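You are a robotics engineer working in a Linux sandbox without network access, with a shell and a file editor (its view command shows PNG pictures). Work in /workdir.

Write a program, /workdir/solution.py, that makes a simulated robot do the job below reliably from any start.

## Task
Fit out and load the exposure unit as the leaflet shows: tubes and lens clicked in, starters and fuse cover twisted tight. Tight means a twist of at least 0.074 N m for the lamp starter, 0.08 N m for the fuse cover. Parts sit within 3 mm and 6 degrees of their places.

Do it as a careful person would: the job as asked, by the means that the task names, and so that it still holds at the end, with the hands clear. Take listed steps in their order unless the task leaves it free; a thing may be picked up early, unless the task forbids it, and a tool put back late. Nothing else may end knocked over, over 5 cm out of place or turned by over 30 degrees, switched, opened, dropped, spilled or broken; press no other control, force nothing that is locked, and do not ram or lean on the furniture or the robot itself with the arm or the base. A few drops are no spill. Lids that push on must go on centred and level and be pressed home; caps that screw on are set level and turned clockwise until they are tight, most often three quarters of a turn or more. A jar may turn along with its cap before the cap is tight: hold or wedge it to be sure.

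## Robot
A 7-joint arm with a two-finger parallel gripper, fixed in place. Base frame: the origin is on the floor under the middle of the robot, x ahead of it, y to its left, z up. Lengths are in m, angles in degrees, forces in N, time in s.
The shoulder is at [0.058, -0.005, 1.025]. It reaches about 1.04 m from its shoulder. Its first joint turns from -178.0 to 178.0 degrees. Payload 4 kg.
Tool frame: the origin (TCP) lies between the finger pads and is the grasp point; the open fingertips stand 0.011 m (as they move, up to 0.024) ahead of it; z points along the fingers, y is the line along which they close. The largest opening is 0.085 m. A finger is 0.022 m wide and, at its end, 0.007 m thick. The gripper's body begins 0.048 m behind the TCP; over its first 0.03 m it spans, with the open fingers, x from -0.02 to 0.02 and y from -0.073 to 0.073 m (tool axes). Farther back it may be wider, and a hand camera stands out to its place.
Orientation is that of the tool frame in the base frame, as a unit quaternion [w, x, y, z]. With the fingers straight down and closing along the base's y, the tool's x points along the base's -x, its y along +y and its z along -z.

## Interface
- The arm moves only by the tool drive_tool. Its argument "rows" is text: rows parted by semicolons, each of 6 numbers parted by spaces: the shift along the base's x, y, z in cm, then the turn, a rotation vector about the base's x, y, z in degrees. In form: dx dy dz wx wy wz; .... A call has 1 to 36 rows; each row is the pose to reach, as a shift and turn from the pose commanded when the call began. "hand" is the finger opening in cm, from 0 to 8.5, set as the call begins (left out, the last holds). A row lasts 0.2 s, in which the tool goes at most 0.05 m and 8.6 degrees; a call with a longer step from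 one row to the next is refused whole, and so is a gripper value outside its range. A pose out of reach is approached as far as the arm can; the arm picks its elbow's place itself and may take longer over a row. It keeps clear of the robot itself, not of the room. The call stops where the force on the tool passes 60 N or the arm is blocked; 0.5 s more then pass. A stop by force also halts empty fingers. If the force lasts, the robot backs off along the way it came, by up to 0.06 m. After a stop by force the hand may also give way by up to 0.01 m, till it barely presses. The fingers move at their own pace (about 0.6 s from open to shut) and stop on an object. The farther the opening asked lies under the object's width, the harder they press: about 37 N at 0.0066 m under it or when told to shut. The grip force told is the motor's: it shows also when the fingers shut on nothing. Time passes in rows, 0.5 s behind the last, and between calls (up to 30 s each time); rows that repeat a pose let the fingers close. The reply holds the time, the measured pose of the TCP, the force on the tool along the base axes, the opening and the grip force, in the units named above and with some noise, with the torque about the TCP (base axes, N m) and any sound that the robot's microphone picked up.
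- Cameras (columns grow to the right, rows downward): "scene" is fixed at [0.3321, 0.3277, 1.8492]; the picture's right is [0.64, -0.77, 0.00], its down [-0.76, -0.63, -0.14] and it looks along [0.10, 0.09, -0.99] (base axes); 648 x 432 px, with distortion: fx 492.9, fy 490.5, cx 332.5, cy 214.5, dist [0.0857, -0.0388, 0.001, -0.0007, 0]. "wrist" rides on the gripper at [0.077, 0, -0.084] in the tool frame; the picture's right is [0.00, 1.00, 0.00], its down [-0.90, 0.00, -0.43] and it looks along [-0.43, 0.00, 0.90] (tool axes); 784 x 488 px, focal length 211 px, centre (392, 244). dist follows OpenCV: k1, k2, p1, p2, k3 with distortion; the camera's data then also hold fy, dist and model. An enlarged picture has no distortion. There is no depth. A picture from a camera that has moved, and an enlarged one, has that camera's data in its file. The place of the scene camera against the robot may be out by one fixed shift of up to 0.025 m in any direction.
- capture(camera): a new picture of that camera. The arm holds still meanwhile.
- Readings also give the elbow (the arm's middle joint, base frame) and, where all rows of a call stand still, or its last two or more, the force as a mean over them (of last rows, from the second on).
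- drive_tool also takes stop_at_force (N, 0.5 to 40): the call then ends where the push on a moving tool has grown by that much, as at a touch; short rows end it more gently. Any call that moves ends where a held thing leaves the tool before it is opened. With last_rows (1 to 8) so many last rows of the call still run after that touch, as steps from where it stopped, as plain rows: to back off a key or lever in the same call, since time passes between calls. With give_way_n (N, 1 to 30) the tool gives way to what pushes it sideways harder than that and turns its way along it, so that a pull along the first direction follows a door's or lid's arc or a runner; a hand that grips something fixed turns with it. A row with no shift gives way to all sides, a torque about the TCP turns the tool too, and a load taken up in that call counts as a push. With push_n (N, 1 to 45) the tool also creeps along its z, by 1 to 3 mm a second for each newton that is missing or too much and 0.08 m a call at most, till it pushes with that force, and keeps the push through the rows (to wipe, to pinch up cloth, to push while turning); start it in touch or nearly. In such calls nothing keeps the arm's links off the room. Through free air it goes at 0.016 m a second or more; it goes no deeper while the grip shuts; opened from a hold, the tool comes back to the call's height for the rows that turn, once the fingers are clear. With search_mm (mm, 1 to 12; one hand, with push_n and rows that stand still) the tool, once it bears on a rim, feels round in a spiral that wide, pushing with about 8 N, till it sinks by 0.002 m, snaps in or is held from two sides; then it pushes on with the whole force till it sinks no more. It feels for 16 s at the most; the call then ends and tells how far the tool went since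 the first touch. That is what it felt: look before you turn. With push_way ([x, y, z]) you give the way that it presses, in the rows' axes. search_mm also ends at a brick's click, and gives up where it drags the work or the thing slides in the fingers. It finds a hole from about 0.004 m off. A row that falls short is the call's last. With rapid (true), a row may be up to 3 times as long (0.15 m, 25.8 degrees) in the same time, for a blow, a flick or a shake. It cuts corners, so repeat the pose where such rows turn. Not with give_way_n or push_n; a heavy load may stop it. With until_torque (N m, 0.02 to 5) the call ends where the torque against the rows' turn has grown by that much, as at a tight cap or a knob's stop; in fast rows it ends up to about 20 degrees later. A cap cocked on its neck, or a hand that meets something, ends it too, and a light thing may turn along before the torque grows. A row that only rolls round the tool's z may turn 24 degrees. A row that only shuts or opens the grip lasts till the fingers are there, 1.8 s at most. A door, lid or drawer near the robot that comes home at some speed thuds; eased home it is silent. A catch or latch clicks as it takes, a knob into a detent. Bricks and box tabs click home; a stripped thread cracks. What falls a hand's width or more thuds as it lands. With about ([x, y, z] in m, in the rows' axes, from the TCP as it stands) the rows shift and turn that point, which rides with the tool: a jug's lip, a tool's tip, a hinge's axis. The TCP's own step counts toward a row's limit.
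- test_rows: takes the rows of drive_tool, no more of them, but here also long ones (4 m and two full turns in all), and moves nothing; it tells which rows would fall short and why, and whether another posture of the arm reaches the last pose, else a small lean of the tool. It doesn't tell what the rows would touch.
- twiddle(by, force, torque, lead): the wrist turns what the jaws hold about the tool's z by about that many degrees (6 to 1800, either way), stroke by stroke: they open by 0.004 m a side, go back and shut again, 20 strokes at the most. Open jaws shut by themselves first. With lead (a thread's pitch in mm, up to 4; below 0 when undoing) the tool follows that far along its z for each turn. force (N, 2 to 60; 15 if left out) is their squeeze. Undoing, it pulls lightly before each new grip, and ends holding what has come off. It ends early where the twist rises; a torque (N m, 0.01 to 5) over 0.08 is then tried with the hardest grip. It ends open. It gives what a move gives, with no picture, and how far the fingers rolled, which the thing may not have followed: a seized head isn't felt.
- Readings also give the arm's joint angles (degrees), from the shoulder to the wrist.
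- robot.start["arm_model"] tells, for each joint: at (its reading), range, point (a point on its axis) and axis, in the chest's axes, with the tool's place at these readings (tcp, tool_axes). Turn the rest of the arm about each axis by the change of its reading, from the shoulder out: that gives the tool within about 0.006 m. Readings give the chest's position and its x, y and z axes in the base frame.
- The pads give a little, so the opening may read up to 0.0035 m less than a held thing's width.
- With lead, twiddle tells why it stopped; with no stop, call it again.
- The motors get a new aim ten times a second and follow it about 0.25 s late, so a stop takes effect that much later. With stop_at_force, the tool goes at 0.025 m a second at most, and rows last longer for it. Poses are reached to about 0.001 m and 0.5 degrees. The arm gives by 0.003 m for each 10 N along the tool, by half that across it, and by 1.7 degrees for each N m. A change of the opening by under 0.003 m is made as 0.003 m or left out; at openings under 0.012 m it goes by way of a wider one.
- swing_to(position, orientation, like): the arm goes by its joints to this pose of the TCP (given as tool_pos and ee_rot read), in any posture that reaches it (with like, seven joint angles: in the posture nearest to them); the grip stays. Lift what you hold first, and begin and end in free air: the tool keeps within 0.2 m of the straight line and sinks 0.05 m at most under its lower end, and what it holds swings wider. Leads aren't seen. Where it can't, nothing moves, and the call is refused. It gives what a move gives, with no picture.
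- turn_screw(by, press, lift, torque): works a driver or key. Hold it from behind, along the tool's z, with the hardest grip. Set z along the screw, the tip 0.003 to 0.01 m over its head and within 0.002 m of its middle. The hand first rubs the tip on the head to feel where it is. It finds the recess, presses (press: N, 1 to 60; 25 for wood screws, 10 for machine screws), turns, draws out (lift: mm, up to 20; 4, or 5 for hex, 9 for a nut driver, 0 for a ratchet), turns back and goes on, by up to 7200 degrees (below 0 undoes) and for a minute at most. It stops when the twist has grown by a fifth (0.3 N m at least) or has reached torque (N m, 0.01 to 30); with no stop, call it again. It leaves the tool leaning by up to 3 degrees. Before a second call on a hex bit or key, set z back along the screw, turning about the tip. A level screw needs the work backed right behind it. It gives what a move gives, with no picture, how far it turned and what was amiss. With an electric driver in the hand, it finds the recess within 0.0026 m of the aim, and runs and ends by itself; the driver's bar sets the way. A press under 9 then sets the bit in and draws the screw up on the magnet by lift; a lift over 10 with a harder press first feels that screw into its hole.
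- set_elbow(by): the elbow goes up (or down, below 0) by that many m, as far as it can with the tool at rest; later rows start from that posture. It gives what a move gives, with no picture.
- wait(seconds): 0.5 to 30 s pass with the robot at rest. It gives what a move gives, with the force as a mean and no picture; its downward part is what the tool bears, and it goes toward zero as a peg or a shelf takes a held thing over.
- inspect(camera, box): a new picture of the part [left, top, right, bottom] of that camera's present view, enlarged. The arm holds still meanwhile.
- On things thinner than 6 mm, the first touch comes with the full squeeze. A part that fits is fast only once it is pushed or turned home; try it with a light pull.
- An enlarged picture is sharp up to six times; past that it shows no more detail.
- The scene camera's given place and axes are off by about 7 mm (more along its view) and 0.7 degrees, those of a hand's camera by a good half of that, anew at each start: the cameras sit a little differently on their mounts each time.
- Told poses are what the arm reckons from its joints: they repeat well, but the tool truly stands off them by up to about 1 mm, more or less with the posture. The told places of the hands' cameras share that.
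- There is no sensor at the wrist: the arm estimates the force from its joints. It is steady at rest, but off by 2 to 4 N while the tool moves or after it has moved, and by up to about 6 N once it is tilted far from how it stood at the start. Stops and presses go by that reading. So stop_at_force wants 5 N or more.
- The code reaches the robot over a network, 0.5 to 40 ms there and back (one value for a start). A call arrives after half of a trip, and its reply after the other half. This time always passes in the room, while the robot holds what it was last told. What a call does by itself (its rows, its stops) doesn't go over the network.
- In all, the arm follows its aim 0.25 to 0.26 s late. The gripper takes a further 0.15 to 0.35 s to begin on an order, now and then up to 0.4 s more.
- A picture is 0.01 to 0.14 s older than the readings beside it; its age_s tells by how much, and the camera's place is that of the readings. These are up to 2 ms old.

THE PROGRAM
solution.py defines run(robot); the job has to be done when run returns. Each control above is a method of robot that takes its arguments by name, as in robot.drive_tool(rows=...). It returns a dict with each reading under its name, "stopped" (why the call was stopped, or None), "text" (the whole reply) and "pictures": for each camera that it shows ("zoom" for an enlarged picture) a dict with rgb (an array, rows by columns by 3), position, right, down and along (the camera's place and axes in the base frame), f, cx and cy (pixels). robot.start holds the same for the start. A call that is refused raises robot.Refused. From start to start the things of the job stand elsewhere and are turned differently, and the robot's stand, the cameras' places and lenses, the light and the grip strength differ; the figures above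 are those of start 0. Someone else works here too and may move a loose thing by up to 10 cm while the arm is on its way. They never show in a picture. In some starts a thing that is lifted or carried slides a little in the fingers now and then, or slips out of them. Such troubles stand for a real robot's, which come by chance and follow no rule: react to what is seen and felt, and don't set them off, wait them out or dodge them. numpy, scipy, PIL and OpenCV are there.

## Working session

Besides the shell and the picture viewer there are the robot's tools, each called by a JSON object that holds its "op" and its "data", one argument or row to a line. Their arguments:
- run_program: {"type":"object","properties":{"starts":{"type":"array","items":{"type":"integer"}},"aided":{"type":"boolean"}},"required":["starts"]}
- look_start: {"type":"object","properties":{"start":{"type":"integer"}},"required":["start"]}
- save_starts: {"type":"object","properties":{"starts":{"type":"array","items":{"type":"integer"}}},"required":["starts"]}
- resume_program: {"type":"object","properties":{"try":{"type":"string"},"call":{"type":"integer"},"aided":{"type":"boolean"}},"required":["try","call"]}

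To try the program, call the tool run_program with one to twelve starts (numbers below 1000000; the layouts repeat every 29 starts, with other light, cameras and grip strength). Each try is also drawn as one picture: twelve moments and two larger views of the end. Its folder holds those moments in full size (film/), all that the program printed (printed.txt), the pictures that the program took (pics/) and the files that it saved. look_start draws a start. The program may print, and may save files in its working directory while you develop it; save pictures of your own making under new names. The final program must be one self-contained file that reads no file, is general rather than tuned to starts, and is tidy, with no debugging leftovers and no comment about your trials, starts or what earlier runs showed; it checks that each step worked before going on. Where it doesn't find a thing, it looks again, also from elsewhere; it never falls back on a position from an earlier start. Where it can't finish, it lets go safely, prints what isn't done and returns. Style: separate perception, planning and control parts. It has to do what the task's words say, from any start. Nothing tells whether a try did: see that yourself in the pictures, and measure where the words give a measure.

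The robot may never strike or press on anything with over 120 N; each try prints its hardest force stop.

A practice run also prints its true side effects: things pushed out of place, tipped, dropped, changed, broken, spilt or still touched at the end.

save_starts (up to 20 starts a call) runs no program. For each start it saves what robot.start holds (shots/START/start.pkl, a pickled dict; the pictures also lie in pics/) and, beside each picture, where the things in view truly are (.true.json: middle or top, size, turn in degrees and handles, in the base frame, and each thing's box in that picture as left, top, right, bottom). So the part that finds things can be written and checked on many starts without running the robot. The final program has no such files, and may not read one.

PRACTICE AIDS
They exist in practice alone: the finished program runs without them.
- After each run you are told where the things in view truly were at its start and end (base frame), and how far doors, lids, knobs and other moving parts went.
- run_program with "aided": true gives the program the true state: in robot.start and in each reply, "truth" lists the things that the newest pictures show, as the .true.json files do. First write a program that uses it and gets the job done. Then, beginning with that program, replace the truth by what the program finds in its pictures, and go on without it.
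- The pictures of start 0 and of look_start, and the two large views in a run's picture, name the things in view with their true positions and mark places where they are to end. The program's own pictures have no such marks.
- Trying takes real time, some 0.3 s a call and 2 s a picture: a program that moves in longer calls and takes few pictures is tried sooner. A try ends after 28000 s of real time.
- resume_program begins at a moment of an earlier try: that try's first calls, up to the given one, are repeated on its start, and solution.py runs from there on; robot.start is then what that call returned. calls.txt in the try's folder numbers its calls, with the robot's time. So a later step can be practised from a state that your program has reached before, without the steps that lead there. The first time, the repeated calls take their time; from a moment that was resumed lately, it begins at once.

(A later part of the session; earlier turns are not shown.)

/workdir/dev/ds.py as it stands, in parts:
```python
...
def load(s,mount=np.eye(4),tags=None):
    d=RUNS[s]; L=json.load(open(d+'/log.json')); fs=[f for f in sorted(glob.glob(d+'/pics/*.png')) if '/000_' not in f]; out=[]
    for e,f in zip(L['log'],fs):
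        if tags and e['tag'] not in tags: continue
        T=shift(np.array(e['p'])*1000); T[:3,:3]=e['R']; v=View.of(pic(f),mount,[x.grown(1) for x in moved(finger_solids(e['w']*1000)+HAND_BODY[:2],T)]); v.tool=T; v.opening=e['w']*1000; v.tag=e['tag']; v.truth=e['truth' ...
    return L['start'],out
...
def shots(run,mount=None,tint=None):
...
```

```bash
cd /workdir; cat dev/L; cat dev/dbg.py; W=220 dev/L '021_start13' 52 110
```

```text
#!/bin/bash
# L run from to : compact log between calls ; notes only with N=1
f=$(ls -d /workdir/runs/$1 | tail -1)/log.txt
awk -v a=${2:-0} -v b=${3:-99999} -v n=${N:-0} '/^ +#[0-9]+/{c=substr($1,2)+0; if(n)next} c>=a&&c<=b{sub(/^ +#/,"#"); if(n)printf "#%d ",c; print}' $f | sed -E 's/ +/ /g; s/\[ /[/g; s/ \]/]/g; s/the force on the tool changed by as much as was asked/FORCE/; s/\* \[[0-9]+\]/*/' | cut -c1-${W:-230}


import json as _json, time as _time, pickle as _pickle, traceback as _tb
np.set_printoptions(precision=2,suppress=True,linewidth=200,legacy='1.25')
_S=dict(call=0,pic=0,truth=None,shots=[],w=None,log=[],setbacks=[],t=0)
_KN={'lamp tube':TUBE,'lamp starter':STARTER,'cartridge fuse':FUSE,'pilot lens':LENS,'fuse cover':COVER,'glass top':GLASS,'coated screen':SCREEN,'pressure pad':PAD,'ring weight':RING}
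def DEBUG(*a): pass
def _p(*a):
    if 'f' not in _S: _S['f']=open('log.txt','w',buffering=1)
    print(*a,file=_S['f'])
def _b(T):
    w=_S['w']
    return T if w is None or w.world is None else inverse(w.world.bench)@T
def LOG(arm,reply):
    _S['call']+=1; _S['t']=reply['t']
    extra=[l for l in reply['text'].split('\n') if l.split(':')[0] not in ('t','tool_pos','ee_rot','wrist_force','wrist_torque','gripper_width','gripper_force','joint angles','elbow','chest position','chest axes',"joints allow a turn about the tool's z of",'mean force','stops so far')]
    _p('      #%d t%.0f'%(_S['call']-1,reply['t']),place(_b(arm.tool)).round(1),'F',arm.force.round(1),'T',arm.torque.round(3).tolist(),'w%.1f g%.0f'%(arm.opening,reply['gripper_force']),np.round(reply['joint angles']).astype(int),*extra)
def SHOT(w,reply):
    _S['call']+=1; _S['pic']+=1; _S['truth']=reply.get('truth'); _S['w']=w
    _p('      #%d pic %d'%(_S['call']-1,_S['pic']-1))
    _S['shots'].append(dict(call=_S['call']-1,tool=w.arm.tool,opening=w.arm.opening,mount=w.mount,tint=w.tint,bench=w.world and w.world.bench,truth=_S['truth'],
        things=[(t.kind.name,t.pose,t.fitted,t is w.held) for t in (w.world.things if w.world else [])],grip=w.grip))
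def DUMP(): _pickle.dump(_S['shots'],open('shots.pkl','wb'))
def TRUE(kind,pose,truth=None):
    l=[t for t in (truth or _S['truth'] or []) if _KN.get(t['name']) is kind]
    if not l: return ''
    t=min(l,key=lambda t:length(np.array(t['centre'])*1000-place(pose))); B=_S['w'].world.bench
    return 'err %s true tilt %s yaw %.0f'%(((place(pose)-np.array(t['centre'])*1000)@B[:3,:3]).round(1),t['tilt'],wrapped(t['yaw']-heading(B[:3,0])))
def _fmt(a):
    if isinstance(a,Thing):
        T=_b(a.pose); return '<%s %s ax %s s%.2f %s>'%(a.kind.name.split()[-1],place(T).round(1),T[:3,2].round(2) if not a.kind.square else '%.1f/%.1f'%(angle(T[:3,2],Z),wrapped(heading(T[:3,0]),90)),a.score,TRUE(a.kind,a.pose))
    if isinstance(a,Move):
        return 'move %s cost %.1f tilt %d->%d goal %s %s grip %s q7 %d->%d'%(a.thing.kind.name,a.cost,tilt(a.start@a.grip),tilt(a.goal@a.grip),place(_b(a.goal)).round(),'seat' if a.seat else 'stage',place(a.grip).round(1),posture(a.start@a.grip)[1][6],posture(a.goal@a.grip)[1][6])
    if isinstance(a,Scout):
        tr=[t for s in _S['shots'][::-1][:14] for t in s['truth'] or []]; old=_S['truth']; _S['truth']=tr
        r=''.join('\n   '+_fmt(t) for t in a.world.things if not t.fitted); _S['truth']=old; return r
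    if isinstance(a,np.ndarray) and a.shape==(4,4): return '%s yaw %.2f'%(place(a).round(1),heading(a[:3,0]))
    if isinstance(a,list) and a and isinstance(a[0],float): return str(np.array(a))
    if isinstance(a,list): return ' '.join(map(_fmt,a))
    if isinstance(a,float): return '%.2f'%a
    return str(a)
def NOTE(*a):
    if a[0]=='SETBACK': _S['setbacks'].append('#%d %s'%(_S['call'],a[1]))
    _p('*','[%.0f]'%_time.process_time(),*map(_fmt,a))
_run=run
def run(robot):
    try: (globals().get('experiment') or _run)(robot)
    except Exception: _p(_tb.format_exc()); print(_tb.format_exc()[-500:])
    finally:
        DUMP(); w=_S["w"]
        if w is None: return
        print('fitted',sum(t.fitted for t in w.world.things),'calls',_S['call'],'pics',_S['pic'],'cpu %.0f'%_time.process_time(),'|','; '.join(_S['setbacks'])[:600])
#52 pic 23
* stand-off [1.07 -0.95 -0.1 -0.15 -0.15 -0.02] 0.83
#53 t111 [-32.8 -186.5 69.3] F [0.1 0.6 -0.7] T [-0.12, -0.03, 0.06] w39.5 g0 [51 41 22 96 -20 48 -66]
#54 t114 [-32.9 -186.4 32.4] F [2.5 -0.6 1.1] T [0.04, 0.29, 0.1] w39.5 g0 [50 44 21 97 -21 43 -64]
#55 t115 [-32.8 -186.7 32.5] F [1.4 -0.6 -0.4] T [-0.14, 0.26, -0.01] w16.1 g45 [51 44 21 97 -21 43 -65]
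#56 t123 [-0.1 54.6 101.3] F [1.2 -0.3 -0.1] T [-0.01, 0.14, 0.04] w16.1 g45 [29 60 -20 50 18 58 90]
#57 pic 24
* in hand [-0.56 -0.33 -0.4 0.03 0.14 0.32] 0.83 <tube [0.1 59.1 83.1] ax [1. -0. -0.01] s1.00 err [-2.2 0.4 0.6] true tilt 19 yaw -180>
* unit [-0.76 0.05 -0.09] 0.77
* seat [-0.7 -0.01 0.]
#58 t125 [-1. 55.1 76.1] F [0.2 3.1 0.8] T [-0.51, -0.02, -0.09] w16.1 g45 [30 61 -19 52 19 54 89]
#59 pic 25
* in hand [0.06 -0.35 0.04 0.03 -0.16 -0.08] 0.90 <tube [-0.7 59.4 57.8] ax [1. 0. 0.01] s1.00 err [-2.1 0.2 0.3] true tilt 19 yaw -180>
* seat [-0.22 -0.58 0.]
#60 t126 [0.3 55. 66.7] F [0.8 1.7 0.9] T [-0.35, 0.14, -0.01] w16.1 g44 [29 61 -20 52 18 53 90]
#61 t129 [-0.4 55.2 46.1] F [1.3 0.2 0.7] T [-0.02, 0.3, -0.01] w16.1 g45 [29 63 -19 53 19 51 89] stopped in row 10: FORCE; the commanded pose now lies on the row's line, as far along as the tool got
#62 t130 [-0.4 55.5 45.9] F [0.8 -0.1 1.7] T [-0.08, 0.18, -0.02] w15.6 g45 [29 63 -19 53 19 51 89] stopped in row 3: FORCE; the commanded pose now lies on the row's line, as far along as the tool got
* felt 1.06 [-0.68 0.54 1.05 0.04 0.21 0.01]
#63 t131 [-0.4 55.5 46.] F [-1.5 -1.4 5.4] T [0.06, 0.26, -0.02] w15.6 g45 [29 63 -19 53 19 52 89]
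#64 t132 [-0.4 55.5 45.9] F [-2.3 -1. 7.6] T [0.06, 0.26, -0.05] w15.6 g45 [29 63 -19 53 19 51 89]
#65 t133 [-0.4 55.4 45.9] F [-1.5 -1.7 9.5] T [0.1, 0.26, -0.01] w15.6 g45 [29 63 -19 53 19 51 89]
#66 t134 [-0.4 55.4 45.8] F [-1.2 -0.4 11.9] T [-0.02, 0.3, -0.04] w15.6 g45 [29 63 -19 54 19 50 89]
#67 t135 [-0.4 55.3 45.8] F [-0.3 -0.1 13.4] T [-0.03, 0.3, -0.01] w15.6 g45 [29 62 -19 54 19 50 89]
#68 t136 [-0.4 55.3 45.8] F [-2. -2.5 17.3] T [-0.08, 0.32, -0.02] w15.6 g45 [29 62 -19 54 19 49 89]
#69 t137 [-0.4 55.1 45.7] F [-1.4 -1.2 18.7] T [-0.06, 0.28, -0.06] w15.6 g45 [29 62 -19 55 19 49 89]
#70 t138 [-0.4 54.9 45.7] F [0.1 -0.2 0.] T [0.02, -0.01, -0.03] w15.6 g45 [29 62 -19 55 19 48 88]
#71 t139 [-0.1 55.6 45.6] F [0.4 -1.4 -0.1] T [0.13, 0.02, -0.02] w25.2 g0 [29 62 -19 55 19 49 88]
#72 t141 [0.3 42.7 88.9] F [-0.3 0.8 0.2] T [-0.17, -0.07, -0.19] w25.2 g0 [28 58 -20 57 19 51 89]
#73 t146 [-36.9 -70.4 140.] F [0.7 0.3 -2.1] T [0.06, -0.05, -0.03] w85.3 g0 [27 36 -9 94 -16 28 16]
#74 pic 26
#75 t148 [35. -26.2 164.6] F [-0.4 -0.9 0.7] T [0.08, -0.16, -0.02] w85.3 g0 [16 58 -19 44 -11 80 14]
#76 pic 27
#77 t150 [-69.7 -17.2 162.7] F [-0.9 -0.4 2.7] T [0.03, -0.11, -0.02] w85.3 g0 [51 56 2 42 15 83 -14]
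#78 pic 28
* examined <tube [-0.2 59.6 27.5] ax [1. 0. 0.] s0.85 err [-1.6 0.3 -0.] true tilt 27 yaw -180> <tube [0. 59.8 27.3] ax [1. 0. -0.] s0.83 err [-1.4 0.5 -0.2] true tilt 27 yaw -180> <tube [1.5 59.8 27.2] ax [1. 0. 0.] s0.
* SETBACK there is no way to press the lamp tube
#79 t154 [3.5 -136.8 203.3] F [1.8 0.6 0.4] T [-0.16, 0.3, -0.09] w85.3 g0 [48 26 6 96 21 43 -24]
#80 pic 29
#81 t157 [95.7 -137.3 204.3] F [1.8 2.5 0.4] T [-0.37, 0.12, 0.06] w85.3 g0 [0 37 -23 79 -10 59 42]
#82 pic 30
* unit checked [1.17 0.47 0.06] 0.84 1
#83 t160 [0.5 -197.6 193.4] F [0.5 0.6 0.8] T [-0.1, 0.03, -0.15] w85.3 g0 [34 24 -6 98 13 50 -2]
#84 pic 31
#85 t162 [-112.1 -198.4 192.] F [0.5 -1.2 -0.8] T [0.22, 0.06, -0.01] w85.3 g0 [48 24 -7 98 16 53 -19]
#86 pic 32
#87 t164 [-112.6 -63.8 192.5] F [-0.3 -0.3 1.1] T [-0.08, -0.09, 0.04] w85.3 g0 [48 41 -7 68 15 66 -13]
#88 pic 33
#89 t166 [0.2 -63.5 192.8] F [1.7 1.4 -0.4] T [-0.25, 0.23, -0.13] w85.3 g0 [36 41 -7 68 14 64 -2]
#90 pic 34
* survey 
 <top [-254.4 11.9 16.2] ax 0.0/0.2 s0.84 err [-0.9 0.9 -1.4] true tilt 0 yaw 0>
 <screen [373.4 55.5 13.] ax 0.1/-2.6 s0.90 err [-0.2 1.7 -1.2] true tilt 0 yaw -93>
 <pad [410. -175.2 37.] ax 0.0/-1.3 s0.79 err [-0.1 2.1 -1.1] true tilt 0 yaw 179>
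 <tube [136.8 -139.5 12.2] ax [1. 0. -0.] s0.91 err [-0.3 1.5 -1.1] true tilt 5 yaw 0>
 <tube [136.6 -186.6 11.1] ax [1. 0. 0.02] s0.88 err [-0.6 1.1 -2.2] true tilt 5 yaw 0>
 <tube [-33.7 -140.2 11.9] ax [1. 0. -0.] s0.88 err [-1.1 1.1 -1.6] true tilt 5 yaw 0>
 <tube [0.9 58.9 26.2] ax [1. -0. 0.01] s0.94 err [-0. 0.8 -1.3] true tilt 27 yaw -180>
 <weight [-390.2 -143.8 8.] ax [0. -0. 1.] s0.98 err [-1.2 1.1 -1.6] true tilt 0 yaw -125>
 <weight [-241.8 -188.8 8.] ax [0. -0. 1.] s0.84 err [-0.6 0.4 -1.5] true tilt 0 yaw 64>
 <starter [247.7 -2.2 10.5] ax [-0.99 -0.13 0.] s0.90 err [-0.9 1.4 -0.8] true tilt 90 yaw 97>
 <starter [264.6 -245.6 -1.5] ax [0.76 -0.66 -0.] s0.89 err [0. 1.3 -1.7] true tilt 90 yaw 49>
 <starter [233.4 -91.8 10.5] ax [-0.92 -0.39 0.] s0.85 err [-0.4 1.7 -1.8] true tilt 90 yaw 113>
 <starter [304.9 -71.8 10.5] ax [0.98 -0.21 -0.] s0.85 err [-0.3 1. -1.7] true tilt 90 yaw 78>
 <lens [-372. -206. 10.] ax [0. -0. 1.] s0.83 err [-0.8 0.4 -1.6] true tilt 0 yaw 175>
 <cover [-132. -174. 15.] ax [0. -0. 1.] s0.83 err [-1.2 0.8 -1.5] true tilt 0 yaw -107>
 <fuse [-190.3 -133.8 19.] ax [0. -0. 1.] s0.76 err [-1.4 1.5 -1.5] true tilt 0 yaw -37>
#91 t169 [-35.9 -71.4 137.8] F [1.9 -1. -0.4] T [0.13, 0.15, 0.12] w85.3 g0 [19 38 -21 94 -1 27 5]
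#92 pic 35
#93 t171 [35.9 -27.5 163.2] F [-0.4 2.3 0.] T [-0.33, -0.17, 0.06] w85.3 g0 [14 59 -25 44 -6 80 11]
#94 pic 36
#95 t174 [-69. -17.5 161.5] F [0.8 0.7 0.5] T [-0.12, 0.1, -0.1] w85.3 g0 [49 57 -3 42 20 84 -17]
#96 pic 37
* examined <tube [0.9 58.9 26.2] ax [1. -0. 0.01] s0.94 err [-0. 0.8 -1.3] true tilt 27 yaw -180> <tube [0.9 58.5 26.9] ax [1. -0. 0.01] s0.88 err [-0.1 0.4 -0.5] true tilt 27 yaw -180> <tube [0.8 58.5 27.] ax [1. -0. 0.
* move lamp tube cost 0.4 tilt 15->15 goal [-0. 60. 27.] seat grip [19.4 0. 0.] q7 99->99
#97 t181 [0.9 42. 88.9] F [-0.4 0.9 0.4] T [-0.22, -0.2, -0.04] w33.5 g0 [26 60 -29 55 30 56 83]
#98 pic 38
* stand-off [-0.23 -0.19 -0.03 -0.01 -0.03 -0.06] 0.86
#99 t181 [0.7 44.1 81.6] F [0.4 0.9 1.2] T [-0.29, -0.08, -0.09] w33.5 g0 [26 61 -29 55 30 55 83]
#100 t185 [1.4 53. 44.7] F [1.4 -0.1 1.2] T [-0.13, 0.17, 0.12] w33.5 g0 [26 64 -28 53 30 53 82]
#101 t186 [0.8 53.4 46.3] F [-0.6 0.9 1.1] T [-0.22, -0.16, 0.01] w16.1 g46 [26 64 -28 53 30 53 82]
#102 t188 [0.6 55.7 103.] F [1.4 -0.6 -1.] T [0.02, 0.04, -0.05] w16.1 g45 [26 62 -30 48 29 60 85]
#103 pic 39
* in hand [0.6 -0.65 0.44 0.08 1.25 -0.15] 0.92 <tube [-0.1 60.3 83.1] ax [1. 0.01 -0.02] s1.00 err [-1.1 0.8 -1.3] true tilt 27 yaw -180>
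* unit [-1.28 -0.45 -0.04] 0.75
* seat [-1.25 -0.48 0.]
#104 t190 [1. 55.5 79.] F [1.8 -0.3 0.9] T [-0.12, 0.34, 0.04] w16.1 g44 [27 62 -28 51 30 57 83]
#105 pic 40
* in hand [-0.01 -0.02 -0.01 0. -0.03 0.15] 0.92 <tube [0.9 60.2 59.1] ax [1. -0. 0.01] s1.00 err [-1.4 0.2 -0.3] true tilt 27 yaw -180>
* seat [-0.43 -1.06 0.]
#106 t191 [2.4 55.7 68.1] F [0.7 0. -0.6] T [-0.05, 0.09, 0.01] w16.1 g46 [27 63 -28 52 30 55 83]
#107 t194 [1.2 55.4 46.2] F [1.3 -0.2 1.9] T [-0.02, 0.45, 0.07] w15.6 g45 [27 64 -28 53 30 53 82] stopped in row 10: FORCE; the commanded pose now lies on the row's line, as far along as the tool got
#108 t195 [1.2 55.7 46.1] F [1.1 0.3 2.9] T [-0.09, 0.36, 0.06] w15.6 g45 [27 64 -28 53 30 53 82] stopped in row 2: FORCE; the commanded pose now lies on the row's line, as far along as the tool got
* felt -0.28 [0.05 0.23 -0.28 0.16 -0.15 0.12]
#109 t196 [1.2 55.8 46.1] F [-1.7 0.3 5.3] T [0.02, 0.22, 0.01] w15.6 g45 [27 64 -28 53 30 53 83]
#110 t197 [1.2 55.8 46.1] F [-2.8 -0.5 8.1] T [0.0, 0.24, 0.01] w15.6 g45 [27 64 -28 53 30 53 83]
```

```bash
cd /workdir; ls runs | tail -30
```

```text
013_start68
013_start69
014_start10
015_start10
015_start12
016_start10
017_start10
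018_start0
018_start11
018_start12
018_start5
019_start0
020_start1
020_start14
020_start19
020_start2
020_start4
020_start6
020_start7
020_start8
021_start13
021_start16
021_start17
021_start2
021_start21
021_start23
021_start25
021_start27
021_start28
021_start3
```

```bash
cd /workdir; for s in 16 25; do echo == $s; n=$(grep -n "SEAT glass" runs/021_start$s/log.txt | cut -d: -f1); tail -n +$n runs/021_start$s/log.txt | grep -E '^\*' | grep -E "SEAT|confirm|seat|unit|in hand|felt|SETB" | sed -E 's/ +/ /g' | cut -c1-170; done
```

```text
== 16
* [61] SEAT glass top 11
* [61] unit checked [-0.2 0.16 0.04] 0.75 1
* [63] move glass top cost 1.4 tilt 0->0 goal [-0. 0. 56.] seat grip [ -0. -90. 24.] q7 58->83
* [63] in hand [ 0.12 -0.21 1.24 0.79 0.15 -0.08] 0.84 <top [ -0.2 0.1 101.6] ax 0.8/0.0 s1.00 err [ 1.7 -0. -1.9] true tilt 1 yaw 0>
* [63] seat [0. 0. 0.]
* [63] in hand [-0.24 -0.02 0.12 0.09 0.05 0.21] 0.78 <top [ 0.1 -0.1 77.6] ax 0.3/-0.2 s1.00 err [ 2. -0.2 -1.9] true tilt 1 yaw 0>
* [63] seat [0. 0. 0.]
* [63] felt -0.50 [-0.31 -0.17 -0.5 -0.04 -0.37 -0.05]
* [63] confirm <top [-0.7 -0. 56.6] ax 0.1/-0.1 s0.87 err [ 1.3 -0.2 -0.9] true tilt 0 yaw 0> 0.25
* [63] SEAT coated screen 12
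* [64] unit checked [ 0.79 0.37 -0.2 ] 0.72 1
* [65] move coated screen cost 2.1 tilt 0->0 goal [-0. -0. 64.] seat grip [ 0. 71. 26.9] q7 -62->1
* [65] in hand [ 0.38 0.12 0.27 -0.21 0.26 0.28] 0.87 <screen [ -0.2 0.5 116.5] ax 0.4/-0.3 s1.00 err [ 1.3 0.4 -2. ] true tilt 1 yaw 90>
* [65] seat [0. 0. 0.]
* [65] in hand [-0.17 0.1 0.2 -0.14 -0.02 -0.09] 0.85 <screen [-0.6 0. 92. ] ax 0.2/0.1 s1.00 err [ 0.9 0. -1.6] true tilt 0 yaw 91>
* [65] seat [0. 0. 0.]
* [65] felt 0.30 [-0.03 0.83 0.29 0.09 -0.11 0.15]
* [66] confirm <screen [-0.4 0.7 64. ] ax 0.1/0.1 s0.90 err [ 1.1 0.6 -1.5] true tilt 0 yaw 91> 0.37
* [66] SEAT pressure pad 13
* [66] unit checked [-0.79 -0.52 0.18] 0.81 1
* [67] move pressure pad cost 0.0 tilt 0->7 goal [ 0. 0. 91.] seat grip [ 1.4 2.3 29.8] q7 -40->62
* [68] in hand [-0.14 0.07 -0.04 -0.24 -0.37 0.64] 0.75 <pad [ 0.3 -0.2 152.7] ax 0.5/-0.9 s1.00 err [ 0.9 1. -1.8] true tilt 0 yaw -1>
* [68] seat [0. 0. 0.]
* [69] in hand [-1.02 0.21 0.35 -0.17 4.48 -0.77] 0.71 <pad [ 1.3 -0.6 127.6] ax 4.5/0.5 s1.00 err [ 2.6 -0.1 -2. ] true tilt 0 yaw 0>
* [69] seat [0. 0. 0.]
* [69] felt -0.18 [ 0.09 -0.4 -0.18 -0. -0.23 -0.21]
* [69] confirm <pad [-1.3 0.7 91.4] ax 0.0/-0.1 s0.86 err [ 0.8 0.5 -1.1] true tilt 0 yaw 0> 0.69
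* [69] SEAT ring weight 14
* [70] move ring weight cost 0.6 tilt 0->0 goal [ 0. 0. 90.] seat grip [ 0. 0. 16.7] q7 40->-65
* [70] in hand [ 0.58 -0.51 0.43 -0.33 0.12 0.01] 0.92 <weight [ -0.2 0.7 175.2] ax [ 0. -0. 1.] s1.00 err [ 0.4 0.5 -1.3] true tilt 0 yaw -104>
* [70] unit [-0.24 0.57 0.02] 0.85
* [70] seat [ 0.02 2.19 -0. ]
* [70] in hand [-0.2 0.42 -0.14 -0.04 0.08 -0.22] 0.95 <weight [ -1.6 0.4 150.5] ax [ 0.01 -0.01 1. ] s1.00 err [ 1.2 0.4 -1. ] true tilt 0 yaw -104>
* [70] seat [-0.2 1.41 -0. ]
* [70] felt 0.52 [ 0.01 0.51 0.51 0.32 -0.17 -0.11]
* [70] confirm <weight [-1.1 1.1 90.4] ax [0. 0. 1.] s0.97 err [ 1.1 0.4 -1.1] true tilt 0 yaw -104> 0.44
* [70] SEAT ring weight 15
* [71] move ring weight cost 0.7 tilt 0->0 goal [ 0. 0. 106.] seat grip [ 0. 0. 16.7] q7 -26->69
* [71] in hand [-0. 0.34 0.01 0.32 -0.44 -0.05] 0.80 <weight [ 0.2 -0. 175.7] ax [-0. 0.01 1. ] s1.00 err [ 1.6 -0. -0.8] true tilt 0 yaw 171>
* [71] unit [-0.72 -2. 0.07] 0.87
* [71] seat [ 0.19 0.87 -0. ]
* [71] in hand [-0.12 -0.5 -0.1 -0.36 0.17 0.68] 0.85 <weight [ -1.5 2.2 150.5] ax [-0. -0. 1.] s1.00 err [ 1.5 -0.4 -1. ] true tilt 0 yaw 171>
* [71] seat [ 0.09 0.67 -0. ]
* [71] felt 1.09 [-0.45 0.04 1.09 -0.06 0.05 0. ]
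* [71] confirm <weight [ -1.3 2.7 106.4] ax [-0.01 0. 1. ] s0.83 err [ 1.8 0.1 -1.1] true tilt 0 yaw 172> 0.86
== 25
* [64] SEAT glass top 11
* [64] unit checked [ 0.39 0.34 -0.12] 0.77 1
* [66] move glass top cost 1.4 tilt 0->0 goal [ 0. 0. 56.] seat grip [ -0. -90. 24.] q7 60->83
* [67] in hand [ 0.58 -0.13 1.04 0.66 0.32 -0.3 ] 0.65 <top [ -0.2 -0.8 101.5] ax 0.7/0.2 s1.00 err [-0.3 -0.5 -1.2] true tilt 1 yaw 0>
* [67] seat [0. 0. 0.]
* [67] in hand [-0.04 -0.04 0.46 0.3 -0.35 0.02] 0.71 <top [-0.1 -0.6 76.4] ax 0.8/0.1 s1.00 err [-0.1 -0.2 -0.2] true tilt 1 yaw 0>
* [67] seat [0. 0. 0.]
* [68] felt -0.08 [-0.26 -0.39 -0.08 0.04 -0.28 0.15]
* [68] confirm <top [-0.6 -0.2 56.6] ax 0.1/-0.1 s0.83 err [-0.6 0.1 -0.1] true tilt 0 yaw 0> 0.22
* [68] SEAT coated screen 12
* [68] unit checked [-0.08 -0.53 -0.04] 0.78 1
* [69] move coated screen cost 2.0 tilt 0->0 goal [ 0. 0. 64.] seat grip [ 0. 71. 26.9] q7 -64->1
* [70] in hand [-0.63 0.2 5.04 -0.92 -0.06 -0.07] 0.76 <screen [ 0.3 0.5 113. ] ax 0.8/-0.2 s1.00 err [-0.9 0.4 -0.6] true tilt 2 yaw 90>
* [70] seat [0. 0. 0.]
* [70] in hand [-0.19 0.09 0.17 -0.13 -0.07 -0.11] 0.81 <screen [ 0.6 1. 92.7] ax 0.3/-0.1 s1.00 err [-0.5 -0.5 0.1] true tilt 1 yaw 90>
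* [70] seat [0. 0. 0.]
* [70] in hand [ 0.31 0.05 0.03 -0.03 0.15 0.18] 0.85 <screen [ 0.1 0.9 117.6] ax 0.3/-0.3 s1.00 err [-0.4 0.1 -0. ] true tilt 1 yaw 90>
* [70] seat [0. 0. 0.]
* [70] in hand [-0.05 -0.05 -0.13 0.1 0.06 -0.02] 0.81 <screen [ 0.2 0.8 92.9] ax 0.3/-0.2 s1.00 err [-0.3 -0. -0.7] true tilt 1 yaw 90>
* [70] seat [0. 0. 0.]
* [70] felt -0.44 [ 0.59 0.61 -0.46 0.14 -0.2 0.23]
* [70] confirm <screen [-0. 0.6 64.7] ax 0.5/0.0 s0.80 err [-0.5 -0.2 -0. ] true tilt 0 yaw 90> 0.37
* [70] SEAT pressure pad 13
* [70] unit checked [-0.05 0.41 0.03] 0.82 1
* [71] move pressure pad cost 0.0 tilt 1->7 goal [ 0. 0. 91.] seat grip [ 2.6 0.7 29.8] q7 -53->11
* [72] in hand [-0.02 0.05 0.02 -0.1 -0.04 0.33] 0.76 <pad [ 0.3 -0.6 153.1] ax 0.3/-0.6 s1.00 err [-0.5 -1.1 -0.5] true tilt 0 yaw 90>
* [72] seat [0. 0. 0.]
* [73] in hand [-0.05 0.38 0.4 -0.14 2.22 -1.12] 0.72 <pad [ 0.5 -0.2 127.4] ax 2.0/1.0 s1.00 err [ 0.4 -0.1 -1.2] true tilt 0 yaw 90>
* [73] seat [0. 0. 0.]
* [73] felt -0.13 [ 0.19 -0.39 -0.13 -0.22 -0.19 0.05]
* [73] confirm <pad [ 0. 0.4 91.4] ax 0.4/-0.4 s0.79 err [-0.8 -0.2 -0.2] true tilt 0 yaw 89> 0.30
* [73] SEAT ring weight 14
* [73] move ring weight cost 0.7 tilt 0->0 goal [-0. 0. 90.] seat grip [ 0. 0. 16.7] q7 47->54
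* [74] in hand [ 0.05 0.23 0.04 -0.46 0.03 0. ] 0.91 <weight [ 0.3 -0.3 175.2] ax [-0. 0. 1.] s1.00 err [ 0.3 -0.1 0.5] true tilt 0 yaw -30>
* [74] unit [ 0.31 0.03 -0.07] 0.87
* [74] seat [-0.11 0.79 0. ]
* [74] in hand [-0.06 0.1 -0.05 0.01 0.24 0.3 ] 0.95 <weight [ -0.9 -0.1 150.6] ax [0. 0.01 1. ] s1.00 err [-0.1 -0.4 -0. ] true tilt 1 yaw -31>
* [74] seat [0.1 0.73 0. ]
* [74] felt 1.13 [-0.22 -0.3 1.13 -0.24 -0.06 -0.39]
* [74] confirm <weight [-0.7 -0.3 90.2] ax [0. 0. 1.] s0.67 err [ 0.1 -0.6 -0.5] true tilt 0 yaw -31> 0.21
* [74] SEAT ring weight 15
* [75] move ring weight cost 1.0 tilt 11->16 goal [ -0. 0. 106.] seat grip [ 4.3 0. 19. ] q7 -26->-68
* [75] in hand [ 0.44 0.35 0.31 0.01 -0.4 -0.07] 0.99 <weight [ 0.6 -0.5 175.3] ax [0.01 0. 1. ] s1.00 err [ 0. -0.7 0.6] true tilt 0 yaw -135>
* [75] unit [ 0.35 -3.67 0.06] 0.64
* [75] seat [ 2.31 -2.26 -0. ]
* [75] in hand [-0.21 0.01 -0.15 -0.1 -0.05 -0.05] 1.00 <weight [ 0.5 2.6 150.8] ax [-0. 0. 1.] s1.00 err [-0.8 -0.7 1.1] true tilt 0 yaw -135>
* [75] seat [ 1.76 -2. -0. ]
* [75] felt 11.95 [ 0.55 0.16 11.95 -0.2 -0.14 0.2 ]
* [75] confirm <weight [ -1.6 1.7 106.5] ax [0.01 0.01 1. ] s0.79 err [-0.8 -1. -0.1] true tilt 0 yaw -135> 0.67
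```

```bash
cd /workdir; ls runs/021_start16; cat runs/021_start16/printed.txt | tail -40; sed -n 1,503p src/c_perception.py | sed -n 330,503p
```

```text
calls.txt
film
film.png
log.txt
pics
printed.txt
shots.pkl
solution.py
fitted 16 calls 550 pics 165 cpu 72 | 
            outline, tangents = kind.shape.outline(pose, view.eye)
            skin, areas, paints = kind.shape.skin(pose, view.eye)
            along = window.project(outline + tangents) - window.project(outline)
            directions = np.rint(np.arctan2(along[:, 1], along[:, 0]) * 8 / np.pi + 4).astype(int) % 8
            a, b = evenly(length(along), 60), evenly(areas / np.sqrt(np.bincount(paints, areas)[paints]), 60)
            points, layer = np.vstack([outline[a], skin[b]]), np.r_[directions[a] + len(PAINTS), paints[b]]
            seen = view.shows(points, blockers)
            moves = window.project(apply(bench, spots)) - window.project(centre)
            strides = np.array([1, len(layers)]) * layers.shape[2]
            index = np.rint(window.project(points[seen])).astype(int) @ strides + layer[seen]
            score += layers.take(index + (np.rint(moves).astype(int) @ strides)[:, None], mode='clip').sum(1)
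            weight += 0.7 * seen.sum() + 0.3 * len(seen)
        ranked.append((score.max() / weight, bench @ shift(spots[score.argmax()]) @ turn))
    ranked.sort(key=lambda entry: -entry[0])
    DEBUG(kind,seed,ranked[:3]) #DBG
    return [pose for score, pose in ranked[:count] if score > max(0.88 * ranked[0][0], 0.25)]


def evenly(weights, count):
    """Indices of so many samples, spread by weight."""
    return np.searchsorted(np.cumsum(weights), (np.arange(count) + 0.5) / count * weights.sum())


def settle(kind, bench, pose):
    """The pose exactly level and on the ground, if the part is about so; else None."""
    axis = pose[:3, 2]
    ideal = np.sign(axis[2]) * Z if abs(axis[2]) > 0.7 else normed(axis * [1, 1, 0])
    local = inverse(bench) @ aligning(axis, ideal, place(pose)) @ pose
    rise = ground(place(local)) + (kind.half + kind.perch if abs(axis[2]) > 0.7 else kind.radius - 0.2) - local[2, 3]
    if angle(axis, ideal) < 120 / kind.shape.radius and abs(rise) < 2.5:
        return bench @ shift(rise * Z) @ local
    return None


def pin_down(kind, bench, pose, views, blockers, spread=4.0):
    """Fits a part from a rough pose. Returns the pose and its resemblance."""
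    twist = np.degrees(spread / kind.shape.radius)
    pose = refine(kind.shape, pose, views, [spread] * 3 + [twist] * 3, spread, blockers)
    rivals = {COVER: [spin(Z * a) for a in (0, 15)], TUBE: [shift(Z * a) for a in (0, -4, 4, -12, 12)]}.get(kind)
    if rivals:
        pose = max((refine(kind.shape, pose @ T, views, (2, 2, 2, 5, 5, 10), 1.5, blockers) for T in rivals),
                   key=lambda each: resemblance(kind.shape, each, views, blockers))
    score, level = resemblance(kind.shape, pose, views, blockers), settle(kind, bench, pose)
    if level is not None:
        level = refine(kind.shape, level, views, (2, 2, 0.05, 0.03, 0.03, twist), 1.2, blockers)
        level_score = resemblance(kind.shape, level, views, blockers)
        if level_score > score - 0.04:
            return level, level_score
    return pose, score


def agreement(shape, pose, view, blockers):
    """How well one view bears out a part that is expected there; its paints count for less than in a search."""
    return (resemblance(shape, pose, [view], blockers) + support(shape, pose, [view], blockers)[0]) / 2


def follow_up(kind, pose, view, blockers):
    """Fits a part that may have crept a little along the ground. Returns the pose and a score."""
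    found = refine(kind.shape, pose, [view], (3, 3, 0.2, 0.3, 0.3, np.degrees(3 / kind.shape.radius)), 3, blockers)
    sight = normed(place(pose) - view.eye)
    vague = (place(found) - place(pose)) @ sight * (abs(sight[2]) < 0.4)
    return shift(-vague * sight) @ found, agreement(kind.shape, found, view, blockers)


def in_hand(kind, pose, tool, view, blockers):
    """Fits a part between the fingers, where it may sag, slide down, swing or be squashed. Returns its pose and a score."""
    twist, pads = min(np.degrees(2 / kind.shape.radius), 3), tool @ shift(15 * Z)
    sags = spaced(-5, 5, 0.5) if kind in (GLASS, SCREEN) else [0]
    down = normed(np.cross(tool[:3, 1], np.cross(tool[:3, 1], Z)))
    slides = [down * far + np.cross(tool[:3, 1], down) * off for far, off in grid(*[spaced(-15, 15, 1.5)] * 2)
              if far >= 0 and abs(off) <= 3 + 0.7 * far * (not kind.square)]

    def fit(shape, swing=None):
        has_slid, start = swing is not None, spin(tool[:3, 1] * (swing or 0), place(pads)) @ pose
        steps = [step_between(start, spin(tool[:3, 0] * sag, place(pads)) @ start) for sag in sags]
        steps = np.array([step + np.r_[slide, 0, 0, 0] for step in steps for slide in (slides if has_slid else [0 * Z])])
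        play = 2 if has_slid else 0.1 if kind.square else 1
        found = refine(shape, search(shape, start, [view], steps, 1.5, blockers), [view],
                       (play, min(play, 0.7), play, twist / 2, 2 * twist, twist), 2.5, blockers, pads)
        return agreement(shape, found, view, blockers) - (0.1 if kind.square else 0.06) * has_slid, found, shape

    closing = tool[:3, 1] @ pose[:3, :3]
    shapes = [kind.shape.squeezed(closing, factor) for factor in spaced(0.74, 1, 0.02)] if kind is PAD else [kind.shape]
    fits = sorted(map(fit, shapes), key=lambda each: -each[0])
    shapes = [shape for _, _, shape in fits[:3]]
    for swing in np.array([0, 1, -1, 2, -2, 3, -3, 4, -4]) * 3 * twist:
        if max(each[0] for each in fits) < SURE + 0.04:
            fits += [fit(shape, swing) for shape in shapes]
    score, found, _ = max(fits, key=lambda each: each[0])
    sight = normed(place(pose) - view.eye)
    vague = np.clip((place(found) - place(pose)) @ sight, -1.5, 1.5) * (not kind.square)
    return shift(-vague * sight) @ found, score


def seat_seen(seat, world, views):
    """The pose of a seat as the views have it: on the unit or, for a weight, on the pad's pin."""
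    if seat.kind is RING:
        pad = next(thing for thing in world.things if thing.kind is PAD)
        pose = refine(PAD.shape, pad.pose, views, (1, 1, 0.2, 0.2, 0.2, 1), 1.5, world.parts(pad))
        return shift((place(pose) - place(world.bench)) * [1, 1, 0]) @ world.bench @ seat.pose
    if seat.kind.square:
        return world.bench @ seat.pose
    return refine(UNIT, world.bench, views, (1, 1, 0.02, 0.01, 0.01, 0.1), 1.5, world.parts()) @ seat.pose


def outline_of(kind, pose, margin):
    """Points that a picture must take in to show a part and a margin round it."""
    return np.vstack([solid.grown(margin).shell(25) for solid in moved(kind.shape.solids, pose)])


def best_views(views, point, blockers, count=3):
    seeing = [view for view in views if view.shows(point[None], blockers, 6)[0]]
    return sorted(seeing, key=lambda view: -view.scale(point) * normed(view.eye - point)[2] ** 2)[:count]


def detect(kind, wanted, bench, views, fixtures, others, region, anywhere=False):
    """Up to so many parts of a kind in a region of the bench; with anywhere, also on the unit and on other things."""
    found, blockers = [], fixtures + [solid for thing in others for solid in thing.solids]
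    for seed in seeds(kind, bench, views, fixtures, others, region, anywhere):
        point = apply(bench, seed)
        near = best_views(views, point, blockers)
        if not near or any(gap(point[None], thing.solids) < 6 for thing in found if thing.score > SURE):
            continue
        fits = [pin_down(kind, bench, pose, near, blockers) for pose in guesses(kind, bench, seed, near, blockers, anywhere)]
        DEBUG(kind,seed,[f[::-1] for f in fits]) #DBG
        if fits:
            pose, score = max(fits, key=lambda fit: fit[1])
            found = distinct(found + [Thing(kind, pose, score * (1 - spill(kind, pose, near) ** 1.5))], others)
        if sum(thing.score > SURE for thing in found) >= wanted:
            break
    return found[:wanted]


def distinct(candidates, others):
    """The convincing candidates that don't take the room of a better one or of another thing."""
    kept = []
    for thing in sorted(candidates, key=lambda each: -each.score):
        core = np.vstack([solid.grown(-3).shell(8) for solid in thing.solids])
        if thing.score > LIKELY and gap(core, [s for other in kept + others for s in other.solids]) > 0:
            kept.append(thing)
    return kept


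def rough_bench(views, centre, span, headings, cell):
    """The bench pose, level with a point and round it, at which a blue case best lies on a yellow board."""
    half = int(530 / cell)
    pattern = grid(*[np.arange(-half, half + 1) * cell] * 2, [0.0])
    axis = np.arange(-int(span / cell) - half, int(span / cell) + half + 1) * cell
    layers, ranked = [], []
    for level in (PANEL, 0):
        points = centre + grid(axis, axis, [level])
        total, count = np.zeros(len(points)), np.zeros(len(points))
        for view in views:
            seen = view.frames(points)
            red, blue, _ = (hues(view.colours(points[seen])) - np.median(hues(view.rgb[::8, ::8]), (0, 1))).T
            total[seen] += np.clip(blue - red, -0.25, 0.25)
            count[seen] += 1
        layers.append((total / np.maximum(count, 1)).reshape(len(axis), -1).astype(np.float32))
    for turn in headings:
        surface = ground(apply(spin(-Z * turn), pattern)).reshape(2 * half + 1, -1)
        case, board = (np.float32(surface == level) for level in (PANEL, 0))
        score = (cv2.matchTemplate(layers[0], case / case.sum(), cv2.TM_CCORR)
                 - cv2.matchTemplate(layers[1], board / board.sum(), cv2.TM_CCORR))
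        at = axis[half + np.array(np.unravel_index(score.argmax(), score.shape))]
        ranked.append((score.max(), shift(centre + np.r_[at, 0]) @ spin(Z * turn)))
    return max(ranked, key=lambda entry: entry[0])[1]


def sight_bench(bench, views):
    """The bench's pose from wide wrist views, some cm and degrees from the given one, and how well it fits."""
    headings = heading(bench[:3, 0]) + np.arange(-8, 9, 1.5)
    fits = [locate_unit(rough_bench(views, place(bench) + Z * rise, 120, headings, 5), views, 12) for rise in range(-48, 49, 16)]
    supports = [support(UNIT, fit, views)[0] for fit in fits]
    return fits[np.argmax(supports)], max(supports)
```

```bash
cd /workdir/dev; cat > t16.py <<'E'
import sys,pickle,numpy as np,glob
for run in sys.argv[1:]:
    S=pickle.load(open(f'../runs/{run}/shots.pkl','rb'))
    print('==',run); last={}
    started=False
    for s in S:
        fitted=sum(t[2] for t in s['things'])
        if fitted<12: continue
        cur={}
        for t in s['truth'] or []:
            if t['name'] in('coated screen','pressure pad','glass top','lamp case','ring weight'):
                c=np.array(t.get('centre',t.get('middle')))*1000
                p=(np.linalg.inv(S[-1]['bench'])@np.r_[c,1])[:3]
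                if np.hypot(*p[:2])<60 and p[2]<112: cur.setdefault(t['name'].split()[-1],[]).append(tuple(p.round(1))+(round(t['yaw']),))
        ch={k:v for k,v in cur.items() if last.get(k)!=v}
        if ch: print(s['call'],fitted,{k:[tuple(map(float,x)) for x in v] for k,v in ch.items()})
        last.update(cur)
E
python t16.py 021_start16 021_start25 020_start1 020_start4
```

```text
== 021_start16
452 12 {'top': [(-2.4, 2.0, 57.5, -45.0)]}
469 12 {'screen': [(-1.7, 2.7, 93.5, 45.0)]}
475 12 {'screen': [(-1.7, 2.7, 65.5, 45.0)]}
500 13 {'screen': [(-3.8, 4.8, 65.5, 45.0)], 'pad': [(-2.4, 2.0, 92.5, -45.0)]}
521 14 {'weight': [(-3.1, 2.7, 91.5, -149.0)]}
542 15 {'weight': [(-3.1, 2.7, 107.5, 127.0), (-3.1, 2.7, 91.5, -149.0)]}
== 021_start25
558 12 {'top': [(-3.0, 2.0, 56.7, -45.0)]}
576 12 {'screen': [(-1.6, 3.4, 92.7, 45.0)]}
580 12 {'screen': [(-2.3, 2.6, 93.7, 45.0)]}
586 12 {'screen': [(-2.3, 2.7, 64.7, 45.0)]}
611 13 {'screen': [(-2.3, 4.1, 64.7, 45.0)], 'pad': [(-2.3, 2.6, 91.7, 44.0)]}
632 14 {'weight': [(-3.7, 2.6, 90.7, -76.0)]}
663 15 {'weight': [(-0.8, 2.6, 106.7, -180.0), (-0.8, 2.7, 90.7, -76.0)], 'screen': [(-0.1, 4.8, 64.7, 45.0)], 'pad': [(-0.1, 3.4, 91.7, 45.0)]}
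== 020_start1
549 12 {'top': [(-0.3, -0.8, 57.0, -45.0)]}
566 12 {'screen': [(-1.0, -0.1, 93.0, 135.0)]}
572 12 {'screen': [(-0.3, 0.7, 65.0, 135.0)]}
597 13 {'screen': [(-1.0, 1.4, 65.0, 135.0)], 'pad': [(1.1, -0.8, 92.0, -45.0)]}
618 14 {'weight': [(0.4, -0.1, 91.0, 109.0)]}
639 15 {'weight': [(0.4, -0.1, 91.0, 109.0), (1.1, -0.8, 107.0, -163.0)]}
== 020_start4
563 12 {'top': [(-0.8, 1.0, 57.3, -45.0)]}
580 12 {'screen': [(-0.7, 1.0, 93.3, -45.0)]}
586 12 {'screen': [(-0.1, 1.7, 65.3, -45.0)]}
611 13 {'screen': [(-0.1, 3.1, 65.3, -45.0)], 'pad': [(-0.0, 1.7, 92.3, -44.0)]}
632 14 {'weight': [(0.7, 1.0, 91.3, -45.0)], 'screen': [(0.6, 2.4, 65.3, -45.0)]}
653 15 {'weight': [(-0.0, 1.7, 107.3, -45.0), (0.7, 1.0, 91.3, -45.0)], 'screen': [(-0.1, 3.1, 65.3, -45.0)]}
```

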